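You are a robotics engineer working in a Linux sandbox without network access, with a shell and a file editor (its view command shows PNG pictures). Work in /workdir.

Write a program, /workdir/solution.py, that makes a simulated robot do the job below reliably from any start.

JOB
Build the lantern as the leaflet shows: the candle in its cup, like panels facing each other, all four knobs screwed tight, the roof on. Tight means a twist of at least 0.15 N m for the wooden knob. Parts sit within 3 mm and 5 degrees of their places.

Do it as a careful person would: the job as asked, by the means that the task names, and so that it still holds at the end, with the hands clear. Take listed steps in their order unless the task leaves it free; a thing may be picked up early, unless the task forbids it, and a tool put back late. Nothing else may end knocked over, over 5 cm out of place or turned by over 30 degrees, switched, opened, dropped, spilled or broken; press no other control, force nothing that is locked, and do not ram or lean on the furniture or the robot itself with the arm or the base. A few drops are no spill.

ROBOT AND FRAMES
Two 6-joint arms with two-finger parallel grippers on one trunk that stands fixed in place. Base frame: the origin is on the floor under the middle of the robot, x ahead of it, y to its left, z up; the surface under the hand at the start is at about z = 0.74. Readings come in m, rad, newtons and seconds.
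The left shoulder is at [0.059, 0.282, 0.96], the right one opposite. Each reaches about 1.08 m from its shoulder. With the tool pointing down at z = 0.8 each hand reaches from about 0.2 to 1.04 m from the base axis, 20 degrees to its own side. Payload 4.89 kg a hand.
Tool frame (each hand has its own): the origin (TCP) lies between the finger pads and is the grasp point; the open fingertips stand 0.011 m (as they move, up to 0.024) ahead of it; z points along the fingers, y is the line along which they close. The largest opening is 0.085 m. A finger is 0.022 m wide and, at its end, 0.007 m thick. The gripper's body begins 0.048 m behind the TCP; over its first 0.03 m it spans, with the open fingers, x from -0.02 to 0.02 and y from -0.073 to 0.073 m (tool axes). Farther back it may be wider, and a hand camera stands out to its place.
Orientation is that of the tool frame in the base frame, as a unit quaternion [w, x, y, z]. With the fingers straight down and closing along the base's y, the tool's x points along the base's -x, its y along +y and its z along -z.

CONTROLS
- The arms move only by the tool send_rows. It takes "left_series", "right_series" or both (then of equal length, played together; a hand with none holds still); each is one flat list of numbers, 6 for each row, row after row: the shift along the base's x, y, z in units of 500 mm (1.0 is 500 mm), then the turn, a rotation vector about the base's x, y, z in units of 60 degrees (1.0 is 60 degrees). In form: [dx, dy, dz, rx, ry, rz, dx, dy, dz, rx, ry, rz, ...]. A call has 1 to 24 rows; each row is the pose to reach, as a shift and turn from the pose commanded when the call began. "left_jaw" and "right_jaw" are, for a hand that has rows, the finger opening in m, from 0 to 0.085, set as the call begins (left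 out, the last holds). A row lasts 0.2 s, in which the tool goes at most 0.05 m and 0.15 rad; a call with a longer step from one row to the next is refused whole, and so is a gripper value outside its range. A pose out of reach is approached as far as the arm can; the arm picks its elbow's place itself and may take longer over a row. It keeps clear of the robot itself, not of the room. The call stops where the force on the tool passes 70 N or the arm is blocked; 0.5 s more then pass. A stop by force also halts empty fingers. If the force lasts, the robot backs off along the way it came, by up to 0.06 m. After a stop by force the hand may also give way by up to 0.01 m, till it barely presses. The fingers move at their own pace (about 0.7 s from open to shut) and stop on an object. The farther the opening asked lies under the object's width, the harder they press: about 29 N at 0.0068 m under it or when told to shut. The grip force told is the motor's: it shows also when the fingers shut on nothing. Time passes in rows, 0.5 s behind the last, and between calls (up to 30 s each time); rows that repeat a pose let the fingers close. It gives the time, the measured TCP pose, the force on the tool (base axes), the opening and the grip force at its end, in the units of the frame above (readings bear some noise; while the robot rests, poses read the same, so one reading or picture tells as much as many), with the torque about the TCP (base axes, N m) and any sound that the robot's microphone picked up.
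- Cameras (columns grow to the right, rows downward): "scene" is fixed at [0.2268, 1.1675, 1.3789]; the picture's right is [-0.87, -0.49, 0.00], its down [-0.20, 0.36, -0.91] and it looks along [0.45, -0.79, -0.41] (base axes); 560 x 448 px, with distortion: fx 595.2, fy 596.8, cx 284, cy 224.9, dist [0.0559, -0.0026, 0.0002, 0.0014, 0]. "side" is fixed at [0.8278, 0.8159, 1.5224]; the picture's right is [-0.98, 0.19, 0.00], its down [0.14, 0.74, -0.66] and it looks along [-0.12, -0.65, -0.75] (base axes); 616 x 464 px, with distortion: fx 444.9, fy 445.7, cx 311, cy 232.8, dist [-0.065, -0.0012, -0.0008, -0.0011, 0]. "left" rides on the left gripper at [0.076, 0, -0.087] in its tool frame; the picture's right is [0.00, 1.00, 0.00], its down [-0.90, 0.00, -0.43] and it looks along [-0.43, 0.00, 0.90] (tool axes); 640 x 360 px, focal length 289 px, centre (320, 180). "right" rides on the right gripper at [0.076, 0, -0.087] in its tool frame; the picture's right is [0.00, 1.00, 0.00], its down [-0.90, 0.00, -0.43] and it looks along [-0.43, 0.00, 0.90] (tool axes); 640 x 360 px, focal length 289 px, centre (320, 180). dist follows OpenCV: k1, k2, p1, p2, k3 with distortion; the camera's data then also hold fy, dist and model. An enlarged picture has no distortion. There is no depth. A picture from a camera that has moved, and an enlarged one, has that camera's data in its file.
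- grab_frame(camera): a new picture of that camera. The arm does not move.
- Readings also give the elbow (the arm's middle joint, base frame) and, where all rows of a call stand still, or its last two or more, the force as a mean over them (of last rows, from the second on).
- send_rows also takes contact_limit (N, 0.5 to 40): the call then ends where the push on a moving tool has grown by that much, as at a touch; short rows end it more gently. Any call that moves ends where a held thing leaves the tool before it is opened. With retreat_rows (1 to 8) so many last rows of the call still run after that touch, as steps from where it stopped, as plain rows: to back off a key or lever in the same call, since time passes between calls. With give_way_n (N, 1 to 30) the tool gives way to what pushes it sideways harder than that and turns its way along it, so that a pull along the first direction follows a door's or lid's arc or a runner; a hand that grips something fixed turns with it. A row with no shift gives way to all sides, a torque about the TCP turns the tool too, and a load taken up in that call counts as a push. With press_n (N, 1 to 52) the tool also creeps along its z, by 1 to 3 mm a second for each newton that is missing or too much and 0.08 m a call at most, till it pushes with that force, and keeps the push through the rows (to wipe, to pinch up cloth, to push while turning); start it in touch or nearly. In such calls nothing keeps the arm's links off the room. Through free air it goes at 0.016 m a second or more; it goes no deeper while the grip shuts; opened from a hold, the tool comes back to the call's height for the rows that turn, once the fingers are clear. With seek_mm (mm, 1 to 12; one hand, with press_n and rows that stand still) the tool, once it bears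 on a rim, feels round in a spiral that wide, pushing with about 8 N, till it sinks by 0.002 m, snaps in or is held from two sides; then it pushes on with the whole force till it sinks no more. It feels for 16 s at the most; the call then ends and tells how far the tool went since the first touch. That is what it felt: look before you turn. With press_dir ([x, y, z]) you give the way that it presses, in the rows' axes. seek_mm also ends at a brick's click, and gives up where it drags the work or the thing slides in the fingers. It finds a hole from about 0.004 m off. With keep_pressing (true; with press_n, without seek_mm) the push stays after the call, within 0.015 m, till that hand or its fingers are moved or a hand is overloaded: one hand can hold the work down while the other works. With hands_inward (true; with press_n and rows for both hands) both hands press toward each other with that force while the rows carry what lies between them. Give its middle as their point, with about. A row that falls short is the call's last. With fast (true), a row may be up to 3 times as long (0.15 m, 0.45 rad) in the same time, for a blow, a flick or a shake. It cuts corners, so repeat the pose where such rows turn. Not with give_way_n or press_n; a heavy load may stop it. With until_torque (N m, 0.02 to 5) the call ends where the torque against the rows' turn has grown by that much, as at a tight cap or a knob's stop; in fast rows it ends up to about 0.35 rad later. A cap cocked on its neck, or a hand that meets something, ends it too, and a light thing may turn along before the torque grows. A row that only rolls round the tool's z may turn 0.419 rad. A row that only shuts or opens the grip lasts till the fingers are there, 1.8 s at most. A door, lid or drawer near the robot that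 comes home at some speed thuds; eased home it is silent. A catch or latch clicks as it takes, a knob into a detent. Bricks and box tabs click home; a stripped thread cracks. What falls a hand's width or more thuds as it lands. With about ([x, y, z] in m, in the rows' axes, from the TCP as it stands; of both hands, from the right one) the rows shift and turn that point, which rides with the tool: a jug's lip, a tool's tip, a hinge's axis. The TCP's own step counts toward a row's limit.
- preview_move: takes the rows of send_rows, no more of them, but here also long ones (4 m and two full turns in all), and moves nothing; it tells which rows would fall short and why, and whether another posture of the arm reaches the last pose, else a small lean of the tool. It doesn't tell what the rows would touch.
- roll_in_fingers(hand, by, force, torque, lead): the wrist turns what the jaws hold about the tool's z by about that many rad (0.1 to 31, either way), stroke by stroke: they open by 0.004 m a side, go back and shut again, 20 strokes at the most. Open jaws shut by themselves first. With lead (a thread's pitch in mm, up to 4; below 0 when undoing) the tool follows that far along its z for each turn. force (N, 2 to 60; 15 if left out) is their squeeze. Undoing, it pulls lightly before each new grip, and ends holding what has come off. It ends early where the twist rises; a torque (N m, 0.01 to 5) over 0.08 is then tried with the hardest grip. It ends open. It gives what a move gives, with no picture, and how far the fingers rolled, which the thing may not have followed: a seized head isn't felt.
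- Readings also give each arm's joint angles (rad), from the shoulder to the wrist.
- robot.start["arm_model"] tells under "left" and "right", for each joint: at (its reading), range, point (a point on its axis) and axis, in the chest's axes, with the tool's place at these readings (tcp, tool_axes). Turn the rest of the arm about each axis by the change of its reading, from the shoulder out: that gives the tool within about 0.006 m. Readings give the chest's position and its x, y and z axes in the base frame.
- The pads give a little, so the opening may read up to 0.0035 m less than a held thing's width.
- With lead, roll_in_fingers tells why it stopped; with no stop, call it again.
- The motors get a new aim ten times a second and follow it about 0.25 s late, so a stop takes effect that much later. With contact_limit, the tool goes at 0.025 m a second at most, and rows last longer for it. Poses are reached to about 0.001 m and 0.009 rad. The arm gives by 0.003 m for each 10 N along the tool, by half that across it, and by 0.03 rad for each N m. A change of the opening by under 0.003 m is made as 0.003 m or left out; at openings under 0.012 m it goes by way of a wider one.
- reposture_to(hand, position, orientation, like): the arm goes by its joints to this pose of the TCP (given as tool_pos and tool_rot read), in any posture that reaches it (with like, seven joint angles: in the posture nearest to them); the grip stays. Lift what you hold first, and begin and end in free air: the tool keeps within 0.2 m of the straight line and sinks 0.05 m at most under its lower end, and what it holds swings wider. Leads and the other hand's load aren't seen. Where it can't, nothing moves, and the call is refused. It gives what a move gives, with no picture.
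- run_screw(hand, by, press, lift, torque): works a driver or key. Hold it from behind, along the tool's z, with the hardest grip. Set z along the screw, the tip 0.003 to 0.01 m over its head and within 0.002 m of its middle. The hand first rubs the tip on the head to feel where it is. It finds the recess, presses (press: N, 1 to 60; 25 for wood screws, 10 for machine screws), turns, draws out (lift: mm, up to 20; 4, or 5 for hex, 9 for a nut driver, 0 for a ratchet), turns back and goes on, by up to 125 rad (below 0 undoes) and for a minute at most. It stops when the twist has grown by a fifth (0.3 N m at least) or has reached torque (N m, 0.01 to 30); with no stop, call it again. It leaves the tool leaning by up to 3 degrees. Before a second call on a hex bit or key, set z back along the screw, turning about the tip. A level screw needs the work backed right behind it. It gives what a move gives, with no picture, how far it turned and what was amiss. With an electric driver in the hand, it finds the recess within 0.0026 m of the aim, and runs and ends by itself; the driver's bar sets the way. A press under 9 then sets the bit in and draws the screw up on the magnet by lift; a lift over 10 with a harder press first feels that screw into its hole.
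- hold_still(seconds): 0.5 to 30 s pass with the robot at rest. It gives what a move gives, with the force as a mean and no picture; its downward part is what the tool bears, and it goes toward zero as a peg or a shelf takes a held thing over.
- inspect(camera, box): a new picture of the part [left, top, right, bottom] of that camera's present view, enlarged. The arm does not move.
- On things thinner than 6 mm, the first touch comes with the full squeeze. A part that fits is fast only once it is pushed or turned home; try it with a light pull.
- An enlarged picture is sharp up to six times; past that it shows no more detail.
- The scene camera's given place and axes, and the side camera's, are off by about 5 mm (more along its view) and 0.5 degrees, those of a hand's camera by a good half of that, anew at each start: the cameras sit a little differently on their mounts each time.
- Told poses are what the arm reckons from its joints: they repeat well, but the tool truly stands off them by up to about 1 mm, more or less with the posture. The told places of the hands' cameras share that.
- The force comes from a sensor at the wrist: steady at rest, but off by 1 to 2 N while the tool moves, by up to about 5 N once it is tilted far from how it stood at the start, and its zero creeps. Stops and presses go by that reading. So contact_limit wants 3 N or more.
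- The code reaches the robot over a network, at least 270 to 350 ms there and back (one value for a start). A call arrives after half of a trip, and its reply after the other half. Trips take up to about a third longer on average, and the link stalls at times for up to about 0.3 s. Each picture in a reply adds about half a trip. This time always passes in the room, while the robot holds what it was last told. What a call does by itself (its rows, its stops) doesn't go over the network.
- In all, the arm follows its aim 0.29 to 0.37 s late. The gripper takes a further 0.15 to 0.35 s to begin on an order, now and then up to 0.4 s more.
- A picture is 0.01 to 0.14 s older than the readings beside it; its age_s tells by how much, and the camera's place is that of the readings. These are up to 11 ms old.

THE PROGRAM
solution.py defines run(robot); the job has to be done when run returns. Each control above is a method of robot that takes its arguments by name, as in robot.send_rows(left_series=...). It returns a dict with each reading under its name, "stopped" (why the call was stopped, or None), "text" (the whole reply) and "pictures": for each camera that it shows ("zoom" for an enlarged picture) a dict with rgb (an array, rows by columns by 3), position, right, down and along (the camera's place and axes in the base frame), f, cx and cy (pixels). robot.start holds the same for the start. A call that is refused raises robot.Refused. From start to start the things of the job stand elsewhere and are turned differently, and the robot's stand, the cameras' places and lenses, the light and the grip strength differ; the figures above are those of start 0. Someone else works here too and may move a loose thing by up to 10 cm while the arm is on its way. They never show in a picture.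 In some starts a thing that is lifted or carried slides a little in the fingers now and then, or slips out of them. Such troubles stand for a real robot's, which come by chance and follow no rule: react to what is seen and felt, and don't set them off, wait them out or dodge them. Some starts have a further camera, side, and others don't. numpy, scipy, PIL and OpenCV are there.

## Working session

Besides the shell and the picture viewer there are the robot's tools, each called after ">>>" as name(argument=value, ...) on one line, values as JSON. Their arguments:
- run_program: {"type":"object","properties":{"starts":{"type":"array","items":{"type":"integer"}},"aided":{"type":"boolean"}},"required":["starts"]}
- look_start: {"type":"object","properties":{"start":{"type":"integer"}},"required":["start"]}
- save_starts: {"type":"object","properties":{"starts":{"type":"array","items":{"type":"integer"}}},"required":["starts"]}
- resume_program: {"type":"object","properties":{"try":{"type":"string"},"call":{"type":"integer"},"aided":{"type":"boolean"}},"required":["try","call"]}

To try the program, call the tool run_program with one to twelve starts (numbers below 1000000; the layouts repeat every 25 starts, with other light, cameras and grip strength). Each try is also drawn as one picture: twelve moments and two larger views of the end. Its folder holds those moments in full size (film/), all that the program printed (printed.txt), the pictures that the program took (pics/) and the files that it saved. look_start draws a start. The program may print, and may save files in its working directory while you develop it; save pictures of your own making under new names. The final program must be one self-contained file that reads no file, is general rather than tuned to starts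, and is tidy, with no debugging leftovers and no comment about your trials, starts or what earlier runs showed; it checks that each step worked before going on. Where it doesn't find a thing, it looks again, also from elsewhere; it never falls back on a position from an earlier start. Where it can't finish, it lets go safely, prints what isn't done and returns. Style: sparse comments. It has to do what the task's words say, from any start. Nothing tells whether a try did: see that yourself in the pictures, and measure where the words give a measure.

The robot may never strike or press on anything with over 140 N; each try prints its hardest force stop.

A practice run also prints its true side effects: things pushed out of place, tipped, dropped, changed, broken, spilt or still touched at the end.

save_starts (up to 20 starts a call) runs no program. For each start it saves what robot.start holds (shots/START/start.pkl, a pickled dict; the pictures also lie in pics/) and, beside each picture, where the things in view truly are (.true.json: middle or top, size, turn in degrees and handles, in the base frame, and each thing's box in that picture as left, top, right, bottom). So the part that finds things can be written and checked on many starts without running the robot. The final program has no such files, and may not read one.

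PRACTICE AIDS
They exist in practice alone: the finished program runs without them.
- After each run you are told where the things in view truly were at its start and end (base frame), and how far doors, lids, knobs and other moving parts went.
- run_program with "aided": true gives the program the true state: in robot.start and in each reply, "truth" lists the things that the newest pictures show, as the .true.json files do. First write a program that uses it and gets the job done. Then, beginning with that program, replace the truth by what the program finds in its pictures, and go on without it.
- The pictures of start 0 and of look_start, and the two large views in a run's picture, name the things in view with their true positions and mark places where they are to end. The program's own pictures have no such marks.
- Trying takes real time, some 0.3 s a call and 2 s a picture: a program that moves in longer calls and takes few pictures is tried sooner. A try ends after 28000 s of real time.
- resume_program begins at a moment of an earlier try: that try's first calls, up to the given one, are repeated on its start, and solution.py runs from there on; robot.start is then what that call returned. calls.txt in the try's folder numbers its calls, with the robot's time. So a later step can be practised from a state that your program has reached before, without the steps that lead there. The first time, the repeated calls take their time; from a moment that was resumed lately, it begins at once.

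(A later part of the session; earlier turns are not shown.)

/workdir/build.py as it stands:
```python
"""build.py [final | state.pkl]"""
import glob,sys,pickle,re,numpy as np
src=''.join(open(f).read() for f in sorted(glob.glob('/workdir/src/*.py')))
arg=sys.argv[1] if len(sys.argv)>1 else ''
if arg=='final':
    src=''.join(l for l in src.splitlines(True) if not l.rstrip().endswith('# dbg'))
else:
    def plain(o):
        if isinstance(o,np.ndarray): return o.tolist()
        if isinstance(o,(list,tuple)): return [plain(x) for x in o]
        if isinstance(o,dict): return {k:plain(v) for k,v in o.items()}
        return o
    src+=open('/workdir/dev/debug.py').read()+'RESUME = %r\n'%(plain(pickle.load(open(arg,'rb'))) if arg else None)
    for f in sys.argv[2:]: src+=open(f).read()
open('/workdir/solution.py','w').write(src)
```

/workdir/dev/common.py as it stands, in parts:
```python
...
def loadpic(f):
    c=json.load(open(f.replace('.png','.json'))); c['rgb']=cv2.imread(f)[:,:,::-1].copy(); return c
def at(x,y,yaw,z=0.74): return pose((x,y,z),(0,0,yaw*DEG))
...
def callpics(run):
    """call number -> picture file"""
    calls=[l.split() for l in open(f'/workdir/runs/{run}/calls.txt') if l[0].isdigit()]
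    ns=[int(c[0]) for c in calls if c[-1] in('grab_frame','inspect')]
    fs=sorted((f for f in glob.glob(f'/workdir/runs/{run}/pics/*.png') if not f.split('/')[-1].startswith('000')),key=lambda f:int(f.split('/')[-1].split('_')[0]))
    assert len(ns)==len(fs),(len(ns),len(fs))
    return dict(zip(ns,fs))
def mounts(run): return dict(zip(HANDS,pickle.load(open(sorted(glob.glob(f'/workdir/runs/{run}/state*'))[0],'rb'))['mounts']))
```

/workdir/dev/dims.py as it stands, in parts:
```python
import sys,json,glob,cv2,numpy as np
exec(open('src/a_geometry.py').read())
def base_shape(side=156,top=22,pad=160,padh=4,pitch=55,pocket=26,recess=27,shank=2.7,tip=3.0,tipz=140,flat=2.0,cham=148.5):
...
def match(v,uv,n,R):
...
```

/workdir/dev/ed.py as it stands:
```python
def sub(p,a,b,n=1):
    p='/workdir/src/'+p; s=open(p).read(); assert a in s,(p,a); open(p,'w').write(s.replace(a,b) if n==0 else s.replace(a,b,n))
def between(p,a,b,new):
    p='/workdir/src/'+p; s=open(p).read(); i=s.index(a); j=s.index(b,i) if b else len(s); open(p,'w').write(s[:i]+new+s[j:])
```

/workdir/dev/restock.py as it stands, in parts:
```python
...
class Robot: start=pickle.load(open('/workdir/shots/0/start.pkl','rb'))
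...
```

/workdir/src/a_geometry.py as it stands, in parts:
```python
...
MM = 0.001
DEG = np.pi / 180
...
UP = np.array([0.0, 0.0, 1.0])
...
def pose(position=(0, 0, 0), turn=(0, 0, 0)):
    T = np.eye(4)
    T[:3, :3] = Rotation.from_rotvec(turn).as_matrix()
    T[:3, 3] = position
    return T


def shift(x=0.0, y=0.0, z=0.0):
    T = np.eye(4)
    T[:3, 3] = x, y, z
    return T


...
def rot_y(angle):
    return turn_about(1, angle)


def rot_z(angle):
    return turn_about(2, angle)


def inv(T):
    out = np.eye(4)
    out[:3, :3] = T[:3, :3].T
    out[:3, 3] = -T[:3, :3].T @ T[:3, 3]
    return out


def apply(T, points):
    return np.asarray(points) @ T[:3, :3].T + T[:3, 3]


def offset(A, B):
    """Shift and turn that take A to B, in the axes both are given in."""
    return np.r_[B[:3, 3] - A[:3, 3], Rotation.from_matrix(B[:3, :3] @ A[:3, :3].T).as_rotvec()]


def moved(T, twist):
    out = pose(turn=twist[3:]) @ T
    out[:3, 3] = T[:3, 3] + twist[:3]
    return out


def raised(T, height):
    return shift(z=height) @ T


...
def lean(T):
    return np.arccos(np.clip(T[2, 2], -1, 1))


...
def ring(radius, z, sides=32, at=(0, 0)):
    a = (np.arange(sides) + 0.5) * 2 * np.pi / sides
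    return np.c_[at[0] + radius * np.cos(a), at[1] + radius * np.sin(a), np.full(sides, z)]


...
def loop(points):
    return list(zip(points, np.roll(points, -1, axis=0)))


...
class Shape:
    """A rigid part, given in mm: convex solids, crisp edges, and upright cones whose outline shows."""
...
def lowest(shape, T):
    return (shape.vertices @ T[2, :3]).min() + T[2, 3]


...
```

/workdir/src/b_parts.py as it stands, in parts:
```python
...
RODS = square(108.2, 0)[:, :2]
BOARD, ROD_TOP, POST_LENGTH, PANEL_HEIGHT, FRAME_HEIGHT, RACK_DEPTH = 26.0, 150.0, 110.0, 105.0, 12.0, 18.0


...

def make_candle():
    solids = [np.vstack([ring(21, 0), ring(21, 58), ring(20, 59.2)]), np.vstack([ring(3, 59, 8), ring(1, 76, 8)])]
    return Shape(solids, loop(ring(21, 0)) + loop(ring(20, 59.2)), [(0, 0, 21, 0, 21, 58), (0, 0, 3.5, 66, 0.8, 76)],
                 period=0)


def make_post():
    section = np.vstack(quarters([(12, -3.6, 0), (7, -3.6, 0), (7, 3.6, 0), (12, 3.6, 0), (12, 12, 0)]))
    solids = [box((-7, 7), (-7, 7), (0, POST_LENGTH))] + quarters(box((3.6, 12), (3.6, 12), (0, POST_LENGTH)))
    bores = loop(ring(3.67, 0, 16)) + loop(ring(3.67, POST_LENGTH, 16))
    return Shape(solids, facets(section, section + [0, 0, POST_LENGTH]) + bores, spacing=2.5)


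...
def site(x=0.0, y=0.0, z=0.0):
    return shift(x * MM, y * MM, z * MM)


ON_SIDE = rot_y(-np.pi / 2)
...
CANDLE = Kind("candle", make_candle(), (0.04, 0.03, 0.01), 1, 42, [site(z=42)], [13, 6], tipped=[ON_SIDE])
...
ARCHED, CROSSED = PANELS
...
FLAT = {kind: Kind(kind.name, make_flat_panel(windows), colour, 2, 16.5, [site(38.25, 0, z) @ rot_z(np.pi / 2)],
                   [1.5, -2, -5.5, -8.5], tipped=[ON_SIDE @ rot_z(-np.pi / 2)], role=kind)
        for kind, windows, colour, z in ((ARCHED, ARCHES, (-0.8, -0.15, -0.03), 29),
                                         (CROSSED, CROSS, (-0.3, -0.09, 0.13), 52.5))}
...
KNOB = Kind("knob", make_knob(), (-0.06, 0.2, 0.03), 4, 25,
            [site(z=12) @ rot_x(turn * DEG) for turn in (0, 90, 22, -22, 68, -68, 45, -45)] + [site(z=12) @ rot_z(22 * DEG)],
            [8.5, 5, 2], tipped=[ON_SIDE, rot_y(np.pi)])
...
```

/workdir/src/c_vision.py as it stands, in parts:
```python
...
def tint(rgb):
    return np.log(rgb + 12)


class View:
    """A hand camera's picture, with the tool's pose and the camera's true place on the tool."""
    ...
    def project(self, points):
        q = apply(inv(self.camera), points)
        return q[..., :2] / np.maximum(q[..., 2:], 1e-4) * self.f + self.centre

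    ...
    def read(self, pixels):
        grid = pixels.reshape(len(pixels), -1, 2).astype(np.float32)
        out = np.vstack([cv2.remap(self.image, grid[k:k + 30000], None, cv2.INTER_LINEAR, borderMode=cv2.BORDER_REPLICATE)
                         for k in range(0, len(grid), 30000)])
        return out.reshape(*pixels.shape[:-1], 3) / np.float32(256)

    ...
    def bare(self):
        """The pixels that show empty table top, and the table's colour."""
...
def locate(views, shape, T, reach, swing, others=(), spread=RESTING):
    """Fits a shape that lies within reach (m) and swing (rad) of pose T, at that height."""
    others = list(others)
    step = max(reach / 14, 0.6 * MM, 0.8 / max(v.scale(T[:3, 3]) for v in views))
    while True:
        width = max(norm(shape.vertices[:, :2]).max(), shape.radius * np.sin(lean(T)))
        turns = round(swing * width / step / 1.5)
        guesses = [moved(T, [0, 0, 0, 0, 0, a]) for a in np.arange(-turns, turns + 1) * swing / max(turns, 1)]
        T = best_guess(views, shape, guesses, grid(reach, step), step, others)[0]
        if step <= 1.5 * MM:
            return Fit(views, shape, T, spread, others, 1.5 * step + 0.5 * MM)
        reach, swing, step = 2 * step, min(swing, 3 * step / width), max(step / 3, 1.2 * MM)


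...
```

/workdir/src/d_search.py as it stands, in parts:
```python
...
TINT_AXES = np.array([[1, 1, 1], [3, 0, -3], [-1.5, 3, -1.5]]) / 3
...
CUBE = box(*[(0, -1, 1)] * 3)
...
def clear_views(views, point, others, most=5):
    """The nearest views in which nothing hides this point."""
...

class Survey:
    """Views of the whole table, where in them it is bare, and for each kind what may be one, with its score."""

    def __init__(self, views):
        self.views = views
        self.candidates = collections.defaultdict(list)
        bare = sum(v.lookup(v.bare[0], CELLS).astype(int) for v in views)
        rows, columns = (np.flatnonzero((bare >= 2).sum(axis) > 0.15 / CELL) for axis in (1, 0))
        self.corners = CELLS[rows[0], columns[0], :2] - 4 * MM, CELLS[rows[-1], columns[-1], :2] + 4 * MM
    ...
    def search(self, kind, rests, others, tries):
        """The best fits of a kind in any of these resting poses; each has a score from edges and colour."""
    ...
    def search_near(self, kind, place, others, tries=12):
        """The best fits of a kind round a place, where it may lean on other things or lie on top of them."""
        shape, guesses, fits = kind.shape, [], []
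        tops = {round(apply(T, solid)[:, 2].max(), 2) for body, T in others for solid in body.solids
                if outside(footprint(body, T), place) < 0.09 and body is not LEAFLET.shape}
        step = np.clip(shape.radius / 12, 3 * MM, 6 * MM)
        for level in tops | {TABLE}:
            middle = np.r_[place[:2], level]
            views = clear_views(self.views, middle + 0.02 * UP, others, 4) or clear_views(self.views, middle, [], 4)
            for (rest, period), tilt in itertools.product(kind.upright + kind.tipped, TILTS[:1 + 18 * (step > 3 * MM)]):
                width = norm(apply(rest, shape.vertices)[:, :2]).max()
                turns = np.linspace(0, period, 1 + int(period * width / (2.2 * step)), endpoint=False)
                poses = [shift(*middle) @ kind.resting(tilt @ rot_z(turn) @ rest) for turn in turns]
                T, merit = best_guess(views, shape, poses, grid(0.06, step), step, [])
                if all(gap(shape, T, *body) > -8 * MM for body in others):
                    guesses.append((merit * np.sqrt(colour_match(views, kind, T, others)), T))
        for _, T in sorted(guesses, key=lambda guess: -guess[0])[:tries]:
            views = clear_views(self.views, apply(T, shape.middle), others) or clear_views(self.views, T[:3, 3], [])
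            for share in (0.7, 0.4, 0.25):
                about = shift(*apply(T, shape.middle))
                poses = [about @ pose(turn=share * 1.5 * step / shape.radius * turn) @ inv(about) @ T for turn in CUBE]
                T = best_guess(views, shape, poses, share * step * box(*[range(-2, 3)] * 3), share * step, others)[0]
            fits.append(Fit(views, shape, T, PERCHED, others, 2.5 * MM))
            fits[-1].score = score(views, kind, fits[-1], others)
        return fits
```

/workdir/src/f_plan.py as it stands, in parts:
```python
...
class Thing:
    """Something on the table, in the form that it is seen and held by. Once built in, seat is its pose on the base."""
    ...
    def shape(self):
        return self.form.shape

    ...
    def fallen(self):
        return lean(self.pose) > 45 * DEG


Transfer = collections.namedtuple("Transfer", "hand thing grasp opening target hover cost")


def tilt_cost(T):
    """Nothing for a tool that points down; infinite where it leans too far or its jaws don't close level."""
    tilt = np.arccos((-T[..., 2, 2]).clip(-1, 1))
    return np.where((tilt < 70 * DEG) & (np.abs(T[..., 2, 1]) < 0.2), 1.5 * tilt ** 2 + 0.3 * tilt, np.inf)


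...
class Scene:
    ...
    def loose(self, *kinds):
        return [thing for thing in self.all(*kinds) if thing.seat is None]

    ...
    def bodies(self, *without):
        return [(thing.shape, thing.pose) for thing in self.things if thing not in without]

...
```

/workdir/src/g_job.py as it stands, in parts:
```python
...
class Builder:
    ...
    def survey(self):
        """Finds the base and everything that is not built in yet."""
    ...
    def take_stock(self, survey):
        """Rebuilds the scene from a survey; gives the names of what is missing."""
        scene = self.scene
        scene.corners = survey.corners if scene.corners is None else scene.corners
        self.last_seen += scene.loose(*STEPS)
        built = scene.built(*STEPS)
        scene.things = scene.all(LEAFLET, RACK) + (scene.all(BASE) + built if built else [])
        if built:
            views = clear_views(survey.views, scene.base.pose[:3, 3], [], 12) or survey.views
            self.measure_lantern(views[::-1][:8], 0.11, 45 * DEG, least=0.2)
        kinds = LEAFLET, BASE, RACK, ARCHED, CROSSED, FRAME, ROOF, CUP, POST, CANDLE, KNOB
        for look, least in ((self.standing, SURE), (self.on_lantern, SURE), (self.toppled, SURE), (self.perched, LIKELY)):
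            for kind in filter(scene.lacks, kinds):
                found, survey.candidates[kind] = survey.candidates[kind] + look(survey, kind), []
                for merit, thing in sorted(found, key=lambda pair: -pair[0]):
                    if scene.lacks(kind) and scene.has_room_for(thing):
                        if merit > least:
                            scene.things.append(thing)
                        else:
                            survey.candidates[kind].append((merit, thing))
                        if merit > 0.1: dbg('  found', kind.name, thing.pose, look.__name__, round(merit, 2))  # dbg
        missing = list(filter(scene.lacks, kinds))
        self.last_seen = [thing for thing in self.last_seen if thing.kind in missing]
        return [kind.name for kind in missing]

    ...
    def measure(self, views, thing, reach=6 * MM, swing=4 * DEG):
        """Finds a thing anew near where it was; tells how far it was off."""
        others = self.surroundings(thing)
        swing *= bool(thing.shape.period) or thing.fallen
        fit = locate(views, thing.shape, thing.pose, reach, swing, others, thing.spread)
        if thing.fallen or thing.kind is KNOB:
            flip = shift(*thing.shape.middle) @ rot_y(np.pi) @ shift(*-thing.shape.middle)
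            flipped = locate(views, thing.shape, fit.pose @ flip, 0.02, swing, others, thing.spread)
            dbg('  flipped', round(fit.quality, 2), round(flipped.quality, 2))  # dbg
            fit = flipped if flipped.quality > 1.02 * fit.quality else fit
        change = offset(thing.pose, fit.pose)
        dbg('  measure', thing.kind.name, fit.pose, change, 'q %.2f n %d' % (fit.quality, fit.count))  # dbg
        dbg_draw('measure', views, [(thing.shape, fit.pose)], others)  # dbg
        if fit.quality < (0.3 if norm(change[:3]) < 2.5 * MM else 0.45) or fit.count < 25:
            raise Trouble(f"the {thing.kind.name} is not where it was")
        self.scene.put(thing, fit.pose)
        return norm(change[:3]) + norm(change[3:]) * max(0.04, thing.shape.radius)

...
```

```bash
cd /workdir && for s in 7 10 13; do echo "== $s"; grep -v "TEXT\| [LR] (\|slot\|cwd\|calib" runs/025_start$s/log.txt | awk '/SETBACK tipped/{f=1} f' | grep -v "found [^k]\|found knob.* 0\.[12][0-9]*$" | cut -c1-150; done
```

```text
== 7
#109 SETBACK tipped
#149   found knob (883.9 -444.3 740.9|11.1 t0.0) standing 0.6
#149   found knob (795.7 -567.3 741.8|26.6 t0.0) standing 0.58
#149   found knob (674.9 -344.9 742.5|14.8 t0.0) standing 0.52
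#149   found knob (674.0 -182.0 741.0|32.3 t0.0) standing 0.39
#149 plan candle right (711.5 -442.8 768.9|-119.9 t45.0) -> (683.7 -478.3 788.5|165.0 t45.0) 2.35
#151   flipped 0.81 0.73
#151   measure candle (688.4 -483.8 763.1|-119.9 t90.0) <1.10 1.05 0.79|0.00 -0.00 0.23> q 0.81 n 72
#153   width 0.0419
#159   grip candle <-1.00 0.14 -0.29|-0.19 0.06 0.19> q 0.77 0.78 n 52
#162   lowered <-0.24 0.52 1.73|-0.22 -0.07 -0.01>
#164 SET candle (690.0 -480.0 740.0|165.0 t0.0) False
#164 plan candle right (690.0 -480.0 791.2|165.0 t0.0) -> (690.0 -480.0 791.2|165.0 t0.0) 0.0
#166   measure candle (690.6 -480.2 741.1|165.0 t0.0) <0.56 -0.24 1.10|-0.00 0.01 -0.00> q 0.67 n 89
#168   width 0.0419
#171   grip candle <0.73 -0.03 -1.36|0.03 0.19 -0.00> q 0.73 0.65 n 88
#174   lowered <0.05 0.49 2.36|0.03 0.21 0.05>
#176 SET candle (690.0 -480.0 740.0|165.0 t0.0) False
#176 plan knob right (674.9 -344.9 770.0|-165.2 t0.0) -> (675.0 -345.0 767.5|180.0 t0.0) 0.01
#178   flipped 0.55 0.63
#178   measure knob (674.7 -345.0 768.2|-165.3 t0.0) <-0.26 -0.07 25.73|-45.84 174.06 -0.02> q 0.63 n 157
#178 plan knob right (661.7 -348.4 769.7|-165.3 t45.0) -> (689.4 -345.0 766.0|180.0 t45.0) 2.62
#180   flipped 0.6 0.47
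#180   measure knob (673.9 -345.3 767.0|-165.2 t0.0) <-0.72 -0.29 -1.18|-0.00 0.00 0.07> q 0.60 n 164
#182   width 0.0248
#188   grip knob <-0.35 -0.00 0.60|0.10 -0.02 -0.18> q 0.59 0.59 n 123
#193   lowered <0.47 0.47 1.85|-0.53 -0.02 -0.30>
#195 SET knob (688.0 -345.0 752.5|0.0 t90.0) True
#195 plan knob right (660.4 -345.0 768.1|180.0 t45.0) -> (690.6 -345.0 767.6|180.0 t45.0) 2.93
#198   flipped 0.65 0.46
#198   measure knob (687.4 -345.3 752.8|-8.5 t90.0) <-0.64 -0.25 0.28|0.00 0.02 -0.19> q 0.65 n 148
#200   width 0.0248
#201 SETBACK the knob slipped out of the fingers
#241   found knob (702.6 -346.5 742.2|0.7 t0.0) standing 0.55
#241   found knob (795.6 -567.0 741.2|26.5 t0.0) standing 0.55
#241   found knob (883.7 -444.1 741.8|10.0 t0.0) standing 0.55
#241   found knob (673.5 -182.1 740.8|39.2 t0.0) standing 0.42
#241 plan knob right (702.6 -346.5 769.7|-134.3 t0.0) -> (705.0 -345.0 767.5|180.0 t0.0) 0.01
#243   flipped 0.73 0.51
#243   measure knob (702.5 -346.3 741.7|1.0 t0.0) <-0.11 0.14 -0.50|0.01 -0.01 0.35> q 0.73 n 149
#245   width 0.0248
#249   grip knob <-0.40 -0.05 -0.25|-0.03 -0.08 0.20> q 0.70 0.69 n 111
#252   lowered <0.31 1.14 1.84|-0.20 -0.06 -0.20>
#254 SET knob (705.0 -345.0 740.0|-45.0 t0.0) False
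#254 plan knob left (673.5 -182.1 768.3|129.2 t0.0) -> (675.0 -180.0 767.5|150.0 t0.0) 0.01
#258   flipped 0.38 0.33
#258   measure knob (674.1 -178.9 740.9|28.4 t0.0) <0.63 3.23 0.18|0.00 -0.00 -10.83> q 0.38 n 159
#258 SETBACK the knob is not where it was
#297   found knob (705.4 -344.4 742.2|-0.7 t0.0) standing 0.61
#297   found knob (883.5 -444.3 741.4|11.4 t0.0) standing 0.6
#297   found knob (795.8 -567.1 742.2|26.4 t0.0) standing 0.57
#297   found knob (673.3 -181.8 740.8|-3.4 t0.0) standing 0.39
#297 plan knob right (705.4 -344.4 769.7|-135.7 t0.0) -> (705.0 -345.0 767.5|180.0 t0.0) 0.01
#299   flipped 0.72 0.49
#299   measure knob (705.2 -344.5 741.7|0.3 t0.0) <-0.20 -0.05 -0.44|0.00 -0.01 0.92> q 0.72 n 148
#301   width 0.0248
#305   grip knob <-0.72 -0.01 0.02|-0.04 -0.14 0.07> q 0.70 0.70 n 112
#310   lowered <0.78 0.89 1.69|0.04 -0.10 0.16>
#312 SET knob (705.0 -345.0 740.0|-45.0 t0.0) False
#312 plan knob left (673.3 -181.8 768.3|131.6 t0.0) -> (675.0 -180.0 767.5|150.0 t0.0) 0.01
#316   flipped 0.34 0.31
#316   measure knob (674.4 -178.7 741.1|-17.6 t0.0) <1.12 3.06 0.32|0.00 -0.00 -14.17> q 0.34 n 159
#316 SETBACK the knob is not where it was
== 10
#108 SETBACK tipped
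#148   found knob (933.3 -514.3 740.3|4.6 t0.0) standing 0.56
#148   found knob (1007.2 -318.0 740.7|13.7 t0.0) standing 0.55
#148   found knob (718.6 -238.9 742.5|29.1 t0.0) standing 0.47
#148   found knob (658.7 -464.6 740.1|-5.3 t0.0) standing 0.42
#148 plan candle right (788.0 -364.9 769.6|149.9 t37.5) -> (832.7 -315.0 787.6|-180.0 t52.5) 2.39
#150   flipped 0.84 0.81
#150   measure candle (747.9 -341.5 762.9|149.8 t90.0) <1.07 -0.51 0.60|-0.00 -0.01 -0.19> q 0.84 n 72
#152   width 0.0421
#157   grip candle <-0.81 -0.01 1.02|0.04 0.01 -0.05> q 0.78 0.78 n 53
#160   lowered <-0.28 0.79 1.70|-0.06 -0.15 0.00>
#162 SET candle (840.0 -315.0 740.0|180.0 t0.0) False
#162 plan candle right (840.0 -315.0 791.2|180.0 t0.0) -> (840.0 -315.0 791.2|180.0 t0.0) 0.0
#164   measure candle (839.1 -314.9 741.1|-180.0 t0.0) <-0.90 0.08 1.13|0.00 0.02 0.00> q 0.68 n 90
#166   width 0.0421
#169   grip candle <0.33 -0.07 -1.35|0.08 0.18 -0.00> q 0.75 0.75 n 78
#174   lowered <-0.14 0.63 2.58|0.27 0.20 -0.34>
#176 SET candle (840.0 -315.0 740.0|180.0 t0.0) False
#176 plan knob right (658.7 -464.6 767.6|174.7 t0.0) -> (660.0 -465.0 767.5|165.0 t0.0) 0.01
#178   flipped 0.38 0.35
#178   measure knob (658.6 -464.9 740.4|2.8 t0.0) <-0.12 -0.37 0.34|-0.00 0.00 8.14> q 0.38 n 150
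#178 plan knob right (658.6 -464.9 767.9|-177.2 t0.0) -> (660.0 -465.0 767.5|165.0 t0.0) 0.01
#180   flipped 0.39 0.4
#180   measure knob (657.5 -465.0 766.6|175.3 t0.0) <-1.09 -0.09 26.22|-2.90 -179.98 0.02> q 0.40 n 167
#180 SETBACK the knob is not where it was
#220   found knob (1007.6 -317.5 740.8|14.8 t0.0) standing 0.52
#220   found knob (933.0 -514.0 740.8|5.2 t0.0) standing 0.51
#220   found knob (718.1 -238.6 741.4|30.1 t0.0) standing 0.41
#220   found knob (659.2 -464.8 739.8|-2.9 t0.0) standing 0.41
#220 plan knob right (659.2 -464.8 767.3|-137.9 t0.0) -> (660.0 -465.0 767.5|165.0 t0.0) 0.0
#222   flipped 0.36 0.33
#222   measure knob (660.7 -464.8 739.8|0.4 t0.0) <1.45 -0.05 0.02|0.00 0.00 3.31> q 0.36 n 148
#224   width 0.0284
#224 SETBACK the fingers did not get the knob
#264   found knob (718.6 -239.3 742.0|30.3 t0.0) standing 0.5
#264   found knob (933.1 -514.4 740.0|3.5 t0.0) standing 0.5
#264   found knob (1007.1 -317.7 741.2|14.9 t0.0) standing 0.45
#264   found knob (660.1 -466.2 740.0|0.2 t0.0) standing 0.43
#264 plan knob right (660.1 -466.2 767.5|-179.8 t0.0) -> (660.0 -465.0 767.5|165.0 t0.0) 0.01
#266   flipped 0.37 0.35
#266   measure knob (659.8 -466.7 740.2|12.7 t0.0) <-0.29 -0.48 0.29|0.00 0.00 12.52> q 0.37 n 159
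#266 plan knob right (659.8 -466.7 767.7|-167.3 t0.0) -> (660.0 -465.0 767.5|165.0 t0.0) 0.01
#268   flipped 0.43 0.41
#268   measure knob (659.9 -466.9 740.6|2.7 t0.0) <0.08 -0.20 0.40|0.00 0.00 -10.07> q 0.43 n 159
#268 plan knob right (659.9 -466.9 768.2|-177.3 t0.0) -> (660.0 -465.0 767.5|165.0 t0.0) 0.01
#270   flipped 0.39 0.35
#270   measure knob (659.5 -466.8 741.0|0.1 t0.0) <-0.36 0.09 0.31|-0.00 0.00 -2.58> q 0.39 n 148
#272   width 0.0248
#275   grip knob <1.80 0.08 -1.80|0.05 5.40 -0.02> q 0.46 0.46 n 111
#280   lowered <0.25 0.65 2.52|-0.50 0.04 -0.08>
#282 SET knob (660.0 -465.0 740.0|-15.0 t0.0) False
#282 plan knob right (718.6 -239.3 769.5|165.3 t0.0) -> (720.0 -240.0 767.5|-180.0 t0.0) 0.01
#284   flipped 0.5 0.6
#284   measure knob (718.5 -239.5 767.6|-150.7 t0.0) <-0.02 -0.17 25.59|-89.50 156.16 0.01> q 0.60 n 156
#284 plan knob right (705.6 -235.8 769.0|164.3 t45.0) -> (734.4 -240.0 766.0|-180.0 t45.0) 2.65
#286   flipped 0.55 0.43
#286   measure knob (717.5 -239.4 767.1|-150.1 t0.0) <-1.04 0.08 -0.49|-0.00 0.00 0.59> q 0.55 n 164
#288   width 0.0248
#294   grip knob <-1.18 0.09 2.55|0.03 0.17 -0.20> q 0.56 0.52 n 126
#299   lowered <0.21 0.19 -1.25|0.44 0.20 0.03>
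#301 SET knob (733.0 -240.0 752.5|-90.0 t90.0) True
#301 plan knob right (705.4 -240.0 768.1|180.0 t45.0) -> (735.0 -244.0 767.6|165.0 t45.0) 2.93
#304   flipped 0.58 0.38
#304   measure knob (734.0 -240.2 752.9|-89.7 t90.0) <1.01 -0.21 0.39|-0.00 0.01 0.33> q 0.58 n 148
#306   width 0.0252
#312   grip knob <0.16 0.09 -1.34|0.38 0.20 -0.74> q 0.65 0.69 n 102
#317   lowered <0.62 0.53 1.62|-0.09 0.11 0.14>
#319 SET knob (720.0 -240.0 740.0|-60.0 t0.0) False
#319 plan knob right (720.0 -240.0 767.5|165.0 t0.0) -> (720.0 -240.0 767.5|180.0 t0.0) 0.01
#321   flipped 0.67 0.49
#321   measure knob (720.4 -240.1 740.4|-59.4 t0.0) <0.35 -0.08 0.35|-0.00 -0.01 0.57> q 0.67 n 149
#323   width 0.0248
#326   grip knob <0.00 -0.10 -0.46|-0.10 -0.22 0.09> q 0.69 0.70 n 112
#331   lowered <0.16 0.44 0.92|-0.24 0.10 -0.09>
#333 SET knob (720.0 -240.0 740.0|-45.0 t0.0) False
#333 plan knob right (933.1 -514.4 767.5|138.5 t0.0) -> (780.0 -390.0 767.5|165.0 t0.0) 0.02
#335   flipped 0.05 0.06
#335   measure knob (946.3 -535.5 766.0|163.0 t0.0) <13.25 -21.05 26.00|-21.15 -178.75 0.00> q 0.06 n 164
#335 SETBACK the knob is not where it was
== 13
#105 SETBACK tipped
#145   found knob (911.8 -210.2 741.2|-0.6 t0.0) standing 0.47
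#145   found knob (960.9 -369.9 740.9|39.0 t0.0) standing 0.47
#145   found knob (824.7 -359.9 741.6|16.7 t0.0) standing 0.46
#145   found knob (840.2 -539.5 740.0|25.4 t0.0) standing 0.4
#145 plan candle right (782.0 -155.1 769.2|-119.5 t37.5) -> (787.7 -195.0 787.6|-180.0 t52.5) 2.47
#147   flipped 0.83 0.8
#147   measure candle (758.8 -196.3 762.6|-119.6 t90.0) <0.30 0.24 0.72|0.01 -0.00 -0.01> q 0.83 n 72
#149   width 0.0421
#155   grip candle <-1.35 0.14 -0.47|-0.20 0.02 0.27> q 0.77 0.80 n 52
#158   lowered <-0.18 1.04 0.82|-0.13 -0.26 -0.10>
#160 SET candle (795.0 -195.0 740.0|180.0 t0.0) False
#160 plan candle right (795.0 -195.0 791.2|180.0 t0.0) -> (795.0 -195.0 791.2|180.0 t0.0) 0.0
#162   measure candle (795.5 -195.2 740.8|-180.0 t0.0) <0.51 -0.23 0.84|0.00 0.02 0.00> q 0.71 n 89
#164   width 0.0421
#167   grip candle <0.29 0.09 -1.08|-0.04 0.24 -0.00> q 0.72 0.72 n 88
#170   lowered <0.01 0.18 2.02|-0.19 0.26 -0.00>
#172 SET candle (795.0 -195.0 740.0|180.0 t0.0) False
#172 plan knob right (824.7 -359.9 769.1|151.7 t0.0) -> (825.0 -360.0 767.5|-180.0 t0.0) 0.01
#174   flipped 0.53 0.64
#174   measure knob (824.3 -359.9 767.2|-165.1 t0.0) <-0.31 0.01 25.57|-48.94 173.21 -0.00> q 0.64 n 156
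#174 plan knob right (812.7 -353.2 768.6|149.9 t45.0) -> (749.4 -510.0 766.0|-180.0 t45.0) 2.75
#176   flipped 0.6 0.52
#176   measure knob (823.5 -359.4 766.6|-163.6 t0.0) <-0.81 0.52 -0.52|0.00 0.00 1.46> q 0.60 n 164
#178   width 0.0254
#183   grip knob <0.51 0.03 0.05|0.03 -0.05 0.29> q 0.63 0.63 n 124
#187   lowered <0.65 1.22 1.30|0.14 -0.10 -0.21>
#189 SET knob (748.0 -510.0 752.5|-90.0 t90.0) True
#189 plan knob right (720.4 -510.0 768.1|180.0 t45.0) -> (829.0 -420.0 767.6|105.0 t45.0) 2.95
#192   flipped 0.67 0.48
#192   measure knob (747.4 -509.8 752.7|-90.8 t90.0) <-0.61 0.20 0.21|0.00 0.01 -0.80> q 0.67 n 148
#194   width 0.025
#200   grip knob <0.60 -0.04 -0.56|-0.09 0.18 -0.06> q 0.71 0.70 n 102
#204   lowered <0.31 -0.07 1.11|0.22 -0.09 0.36>
#206 SET knob (825.0 -405.0 740.0|-120.0 t0.0) False
#206 plan knob right (825.0 -405.0 767.5|105.0 t0.0) -> (825.0 -405.0 767.5|165.0 t0.0) 0.01
#208   flipped 0.7 0.5
#208   measure knob (825.2 -405.4 740.2|-120.5 t0.0) <0.21 -0.37 0.24|-0.01 -0.00 -0.49> q 0.70 n 148
#210   width 0.025
#214   grip knob <0.76 0.08 -0.10|0.07 -0.09 -0.07> q 0.70 0.70 n 113
#217   lowered <-0.32 -0.10 0.34|0.17 0.15 0.14>
#219 SET knob (825.0 -405.0 740.0|-60.0 t0.0) False
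#219 plan knob right (840.2 -539.5 767.5|160.4 t0.0) -> (840.0 -540.0 767.5|165.0 t0.0) 0.0
#221   flipped 0.36 0.28
#221   measure knob (842.2 -538.3 739.9|29.3 t0.0) <2.02 1.21 -0.15|-0.00 0.00 3.94> q 0.36 n 148
#221 plan knob right (842.2 -538.3 767.4|164.3 t0.0) -> (840.0 -540.0 767.5|165.0 t0.0) 0.0
#223   flipped 0.35 0.33
#223   measure knob (841.1 -540.5 740.2|29.3 t0.0) <-1.08 -2.18 0.32|0.00 0.00 -0.04> q 0.35 n 149
#225   width 0.0285
#225 SETBACK the fingers did not get the knob
#265   found knob (824.2 -405.6 740.9|29.8 t0.0) standing 0.53
#265   found knob (961.5 -370.2 740.4|-7.9 t0.0) standing 0.5
#265   found knob (912.0 -210.5 741.3|-0.4 t0.0) standing 0.46
#265   found knob (840.0 -541.2 739.2|14.0 t0.0) standing 0.39
#265 plan knob right (824.2 -405.6 768.4|-105.2 t0.0) -> (825.0 -405.0 767.5|165.0 t0.0) 0.01
#267   flipped 0.71 0.5
#267   measure knob (824.3 -405.5 740.7|29.7 t0.0) <0.13 0.05 -0.18|0.01 -0.00 -0.11> q 0.71 n 149
#269   width 0.025
#273   grip knob <-0.54 -0.03 -0.32|0.08 -0.12 -0.01> q 0.67 0.67 n 115
#276   lowered <-0.50 0.68 0.94|-0.20 0.03 0.20>
#278 SET knob (825.0 -405.0 740.0|-60.0 t0.0) False
#278 plan knob right (840.0 -541.2 766.7|149.0 t0.0) -> (840.0 -540.0 767.5|165.0 t0.0) 0.01
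#280   flipped 0.35 0.34
#280   measure knob (838.2 -538.5 739.0|34.6 t0.0) <-1.77 2.66 -0.14|-0.00 -0.00 20.60> q 0.35 n 159
#280 SETBACK the knob is not where it was
#320   found knob (824.4 -405.0 740.8|29.8 t0.0) standing 0.54
#320   found knob (961.0 -370.4 740.3|38.4 t0.0) standing 0.51
#320   found knob (911.7 -210.4 740.5|0.6 t0.0) standing 0.44
#320   found knob (840.0 -541.1 740.6|33.8 t0.0) standing 0.39
#320 plan knob right (824.4 -405.0 768.4|-150.2 t0.0) -> (825.0 -405.0 767.5|165.0 t0.0) 0.01
#322   flipped 0.67 0.49
#322   measure knob (824.6 -405.2 740.9|29.5 t0.0) <0.18 -0.15 0.02|0.01 -0.01 -0.26> q 0.67 n 149
#324   width 0.025
#328   grip knob <-0.42 -0.11 0.31|0.00 -0.20 -0.01> q 0.68 0.68 n 116
#332   lowered <-0.40 0.65 0.56|-0.03 -0.05 -0.16>
#334 SET knob (825.0 -405.0 740.0|-15.0 t0.0) False
#334 plan knob right (840.0 -541.1 768.1|168.8 t0.0) -> (840.0 -540.0 767.5|165.0 t0.0) 0.01
#336   flipped 0.32 0.35
#336   measure knob (838.4 -541.7 766.4|-155.4 t0.0) <-1.63 -0.53 25.85|87.90 -157.07 0.05> q 0.35 n 167
#336 SETBACK the knob is not where it was
```

```bash
cd /workdir && cat > /tmp/fl.py <<'E'
exec(open('/workdir/dev/restock.py').read().split("if __name__")[0])
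for run,end in (('025_start2',148),('025_start3',141),('025_start7',149),('025_start10',148),('025_start13',145),('017_start26',156)):
    l=[l for l in open(f'/workdir/runs/{run}/log.txt') if l.startswith(f'#{end} ') and 'found candle' in l and 'toppled' in l][0]
    P=callpics(run); st=sorted(glob.glob(f'/workdir/runs/{run}/state*')); M=mounts(run)
    ns=[n for n in sorted(P) if n<=end and 'zoom' not in P[n]][-18:]
    V=[View(loadpic(P[n]),M[P[n].split('_')[-1][:-4]],0.085) for n in ns]
    x,y=[float(a)*MM for a in re.search(r'\((\S+) (\S+) ',l).groups()]
    near=clear_views(V,np.array([x,y,.76]),[])
    fits=[locate(near,CANDLE.shape,shift(x,y,.761)@rot_z(a)@ON_SIDE,6*MM,8*DEG) for a in np.arange(0,360,15)*DEG]
    T=max(fits,key=lambda f:f.quality*f.count).pose
    print(run,l.strip())
    for z in (65,-6):
        p=apply(T,[0,0,z*MM])
        vs=clear_views(V,p,[(CANDLE.shape,T@shift(z=0))] if z<0 else [(CANDLE.shape,T@site(z=59.2)@rot_y(np.pi))],9)
        pts=apply(T,np.outer([z-2,z,z+2],[0,0,MM]))
        print('  ',z,np.array([((tint(v.read(v.project(pts)))-v.bare[1])@TINT_AXES[1]).max() for v in vs]))
E
python3 /tmp/fl.py
```

```text
025_start2 #148   found candle (726.7 -24.9 760.2|29.7 t90.0) toppled 0.53
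   65 [0.36 0.52 0.43 0.48 0.47]
   -6 [0.06 0.08 0.03 0.06 0.09]
025_start3 #141   found candle (707.2 -421.7 761.0|150.2 t90.0) toppled 0.7
   65 [0.45 0.46 0.45 0.45]
   -6 [0.06 0.07 0.01]
025_start7 #149   found candle (687.3 -484.8 762.4|-120.0 t90.0) toppled 0.69
   65 [0.44 0.43 0.33 0.37 0.42 0.39]
   -6 [ 0.01 -0.  ]
025_start10 #148   found candle (746.8 -341.0 762.3|149.8 t90.0) toppled 0.7
   65 [0.44 0.44 0.41]
   -6 [ 0.04 -0.    0.01  0.    0.01  0.03  0.02]
025_start13 #145   found candle (758.5 -196.5 761.8|-119.7 t90.0) toppled 0.64
   65 [0.44 0.4  0.35 0.35]
   -6 [0.02 0.01 0.04 0.06]
017_start26 #156   found candle (707.1 -244.0 761.0|-82.5 t90.0) toppled 0.63
   65 [0.02 0.01 0.06 0.05 0.04]
   -6 [0.43 0.41 0.42 0.4 ]
```

```bash
cd /workdir && python3 - <<'E'
exec(open('dev/ed.py').read())
sub('a_geometry.py','''def raised(T, height):''','''def spun(T, point, turn):
    """The pose turned about a point of its own, by a rotation vector in the world's axes."""
    return moved(T @ shift(*point), np.r_[0, 0, 0, turn]) @ shift(*-point)


def raised(T, height):''')
sub('c_vision.py','''        guesses = [moved(T, [0, 0, 0, 0, 0, a]) for a in np.arange(-turns, turns + 1) * swing / max(turns, 1)]
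''','''        guesses = [spun(T, shape.middle, k * swing / max(turns, 1) * UP) for k in range(-turns, turns + 1)]
''')
sub('d_search.py','''                about = shift(*apply(T, shape.middle))
                poses = [about @ pose(turn=share * 1.5 * step / shape.radius * turn) @ inv(about) @ T for turn in CUBE]
''','''                poses = [spun(T, shape.middle, share * 1.5 * step / shape.radius * turn) for turn in CUBE]
''')
sub('d_search.py','''class Survey:''','''def flame_first(views, T, others):
    """The pose of a lying candle, turned end for end if the yellow flame shows at its other end."""
    end_for_end = site(z=CANDLE_HEIGHT) @ rot_y(np.pi)

    def yellowness(P):
        flame = apply(P, np.outer(CANDLE_HEIGHT + np.array([4, 6, 8]), UP * MM))
        seen = clear_views(views, flame[1], others + [(CANDLE.shape, P @ end_for_end)])
        return np.median([((tint(v.read(v.project(flame))) - v.bare[1]) @ TINT_AXES[1]).max() for v in seen] or 0.2)

    return max(T, T @ end_for_end, key=yellowness)


class Survey:''')
sub('b_parts.py','''BOARD, ROD_TOP, POST_LENGTH, PANEL_HEIGHT, FRAME_HEIGHT, RACK_DEPTH = 26.0, 150.0, 110.0, 105.0, 12.0, 18.0
''','''BOARD, ROD_TOP, RACK_DEPTH = 26.0, 150.0, 18.0
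CANDLE_HEIGHT, POST_LENGTH, PANEL_HEIGHT, FRAME_HEIGHT = 59.2, 110.0, 105.0, 12.0
''')
between('b_parts.py','def make_candle():','def make_post','''def make_candle():
    foot, top = ring(21, 0), ring(20, CANDLE_HEIGHT)
    solids = [np.vstack([foot, ring(21, 58), top]), np.vstack([ring(3, 59, 8), ring(1, 76, 8)])]
    return Shape(solids, loop(foot) + loop(top), [(0, 0, 21, 0, 21, 58), (0, 0, 3.5, 66, 0.8, 76)], period=0)


''')
sub('f_plan.py','''        return lean(self.pose) > 45 * DEG

''','''        return lean(self.pose) > 45 * DEG

    def lookalikes(self):
        """Other poses in which it would look much the same from afar, each with the swing that is left open."""
        middle = self.shape.middle
        if self.kind is KNOB:
            place = shift(*apply(self.pose, middle)[:2], lowest(self.shape, self.pose))
            return [(place @ rest, period / 2) for rest, period in KNOB.upright + KNOB.tipped]
        return [(spun(self.pose, middle, np.pi * self.pose[:3, 1]), 2 * DEG)] * (self.form is FLAT[ARCHED])

''')
between('g_job.py','''        if thing.fallen or thing.kind is KNOB:''','''        change = offset(thing.pose, fit.pose)''','''        for T, swing in thing.lookalikes():
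            rival = locate(views, thing.shape, T, reach, swing, others, thing.spread)
            dbg('  flipped', round(fit.quality, 2), round(rival.quality, 2))  # dbg
            fit = rival if rival.quality > 1.08 * fit.quality else fit
''')
sub('g_job.py','''        missing = list(filter(scene.lacks, kinds))
''','''        for candle in scene.loose(CANDLE):
            if candle.fallen:
                candle.pose = flame_first(survey.views, candle.pose, scene.bodies(candle))
        missing = list(filter(scene.lacks, kinds))
''')
E
cat > dev/flipk.py <<'E'
"""all knob close looks of a run, each taken for a standing knob: qualities as is / upright / lying / upside down"""
exec(open('/workdir/dev/restock.py').read().split("if __name__")[0])
out=[]
def dbg(*a):
    if a[0]=='  flipped': out.append(a[2] if out else a[1:])
for run in sys.argv[1:]:
    P=callpics(run); M=mounts(run); res=[]; t0=time.time()
    for l in open(f'/workdir/runs/{run}/log.txt'):
        m=re.match(r'#(\d+)   measure knob \((\S+) (\S+) (\S+)\|(\S+) t(\S+)\).* q (\S+)',l)
        if m and float(m[7])>0.3 and float(m[6])<45:
            out=[]; n=int(m[1]); b=Builder(Robot()); t=Thing(KNOB,at(float(m[2])*MM,float(m[3])*MM,float(m[5]))); b.scene.things=[t]
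            v=View(loadpic(P[n]),M[P[n].split('_')[-1][:-4]],0.041)
            try: b.measure([v],t,swing=22.5*DEG); r='ULD'[round(lean(t.pose)/1.57)]
            except Trouble as e: r='T'
            res.append('%s %d/%d/%d'%(r,out[0][0]*100,out[1]*100,out[2]*100))
    print(run,' '.join(res),'%.1fs'%((time.time()-t0)/max(1,len(res))))
E
python3 dev/flipk.py $(ls runs | grep "^025\|^024")
```

```text
024_start23 U 73/38/54 U 70/39/53 U 67/40/48 U 67/37/51 0.2s
024_start30 U 62/33/47 U 64/31/47 U 63/30/48 U 61/31/43 0.2s
024_start32 U 73/42/52 U 66/40/51 U 67/41/51 U 72/41/56 U 80/42/57 D 57/43/69 D 54/42/71 0.2s
024_start37 U 59/36/44 U 52/27/41 U 60/37/44 U 66/34/50 U 55/38/42 U 70/33/53 0.2s
024_start41 U 69/44/52 U 70/32/51 U 70/41/52 U 66/40/47 U 66/32/52 0.2s
024_start44 U 69/35/51 U 77/45/57 U 78/45/56 U 67/41/52 U 75/41/56 0.2s
024_start47 U 59/31/42 U 55/28/42 U 63/35/46 U 65/36/49 0.2s
024_start49 U 74/33/56 U 79/41/61 U 74/41/56 U 62/36/44 U 63/36/43 U 75/46/57 0.2s
024_start50 U 69/36/51 U 72/40/52 U 72/41/52 U 64/43/48 U 71/36/50 0.2s
024_start51 U 69/44/55 U 70/39/54 U 63/45/51 U 70/40/49 U 62/39/46 U 67/36/53 U 67/42/50 0.2s
025_start10 U 62/33/45 U 74/34/51 L 38/64/34 L 38/64/39 L 36/63/36 L 36/65/36 L 43/67/42 L 36/65/35 D 47/38/62 D 42/31/54 U 67/30/50 0.2s
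025_start13 U 60/28/37 U 69/43/50 D 52/40/66 D 51/41/60 U 70/38/50 L 36/66/30 L 35/68/33 U 71/37/52 L 34/66/34 U 68/43/51 L 32/67/35 0.2s
025_start2 U 68/39/50 U 67/40/48 U 64/28/43 0.2s
025_start3 U 56/39/35 U 55/34/42 D 45/36/65 D 47/28/57 U 66/37/49 U 67/36/52 U 69/36/52 0.2s
025_start7 U 61/36/39 U 43/28/31 D 50/42/63 D 47/41/60 U 73/40/55 L 37/62/33 U 72/41/53 L 34/60/32 0.2s
```

```bash
cd /workdir; python3 build.py '' exp/tipping.py
```

```text
(no output)
```

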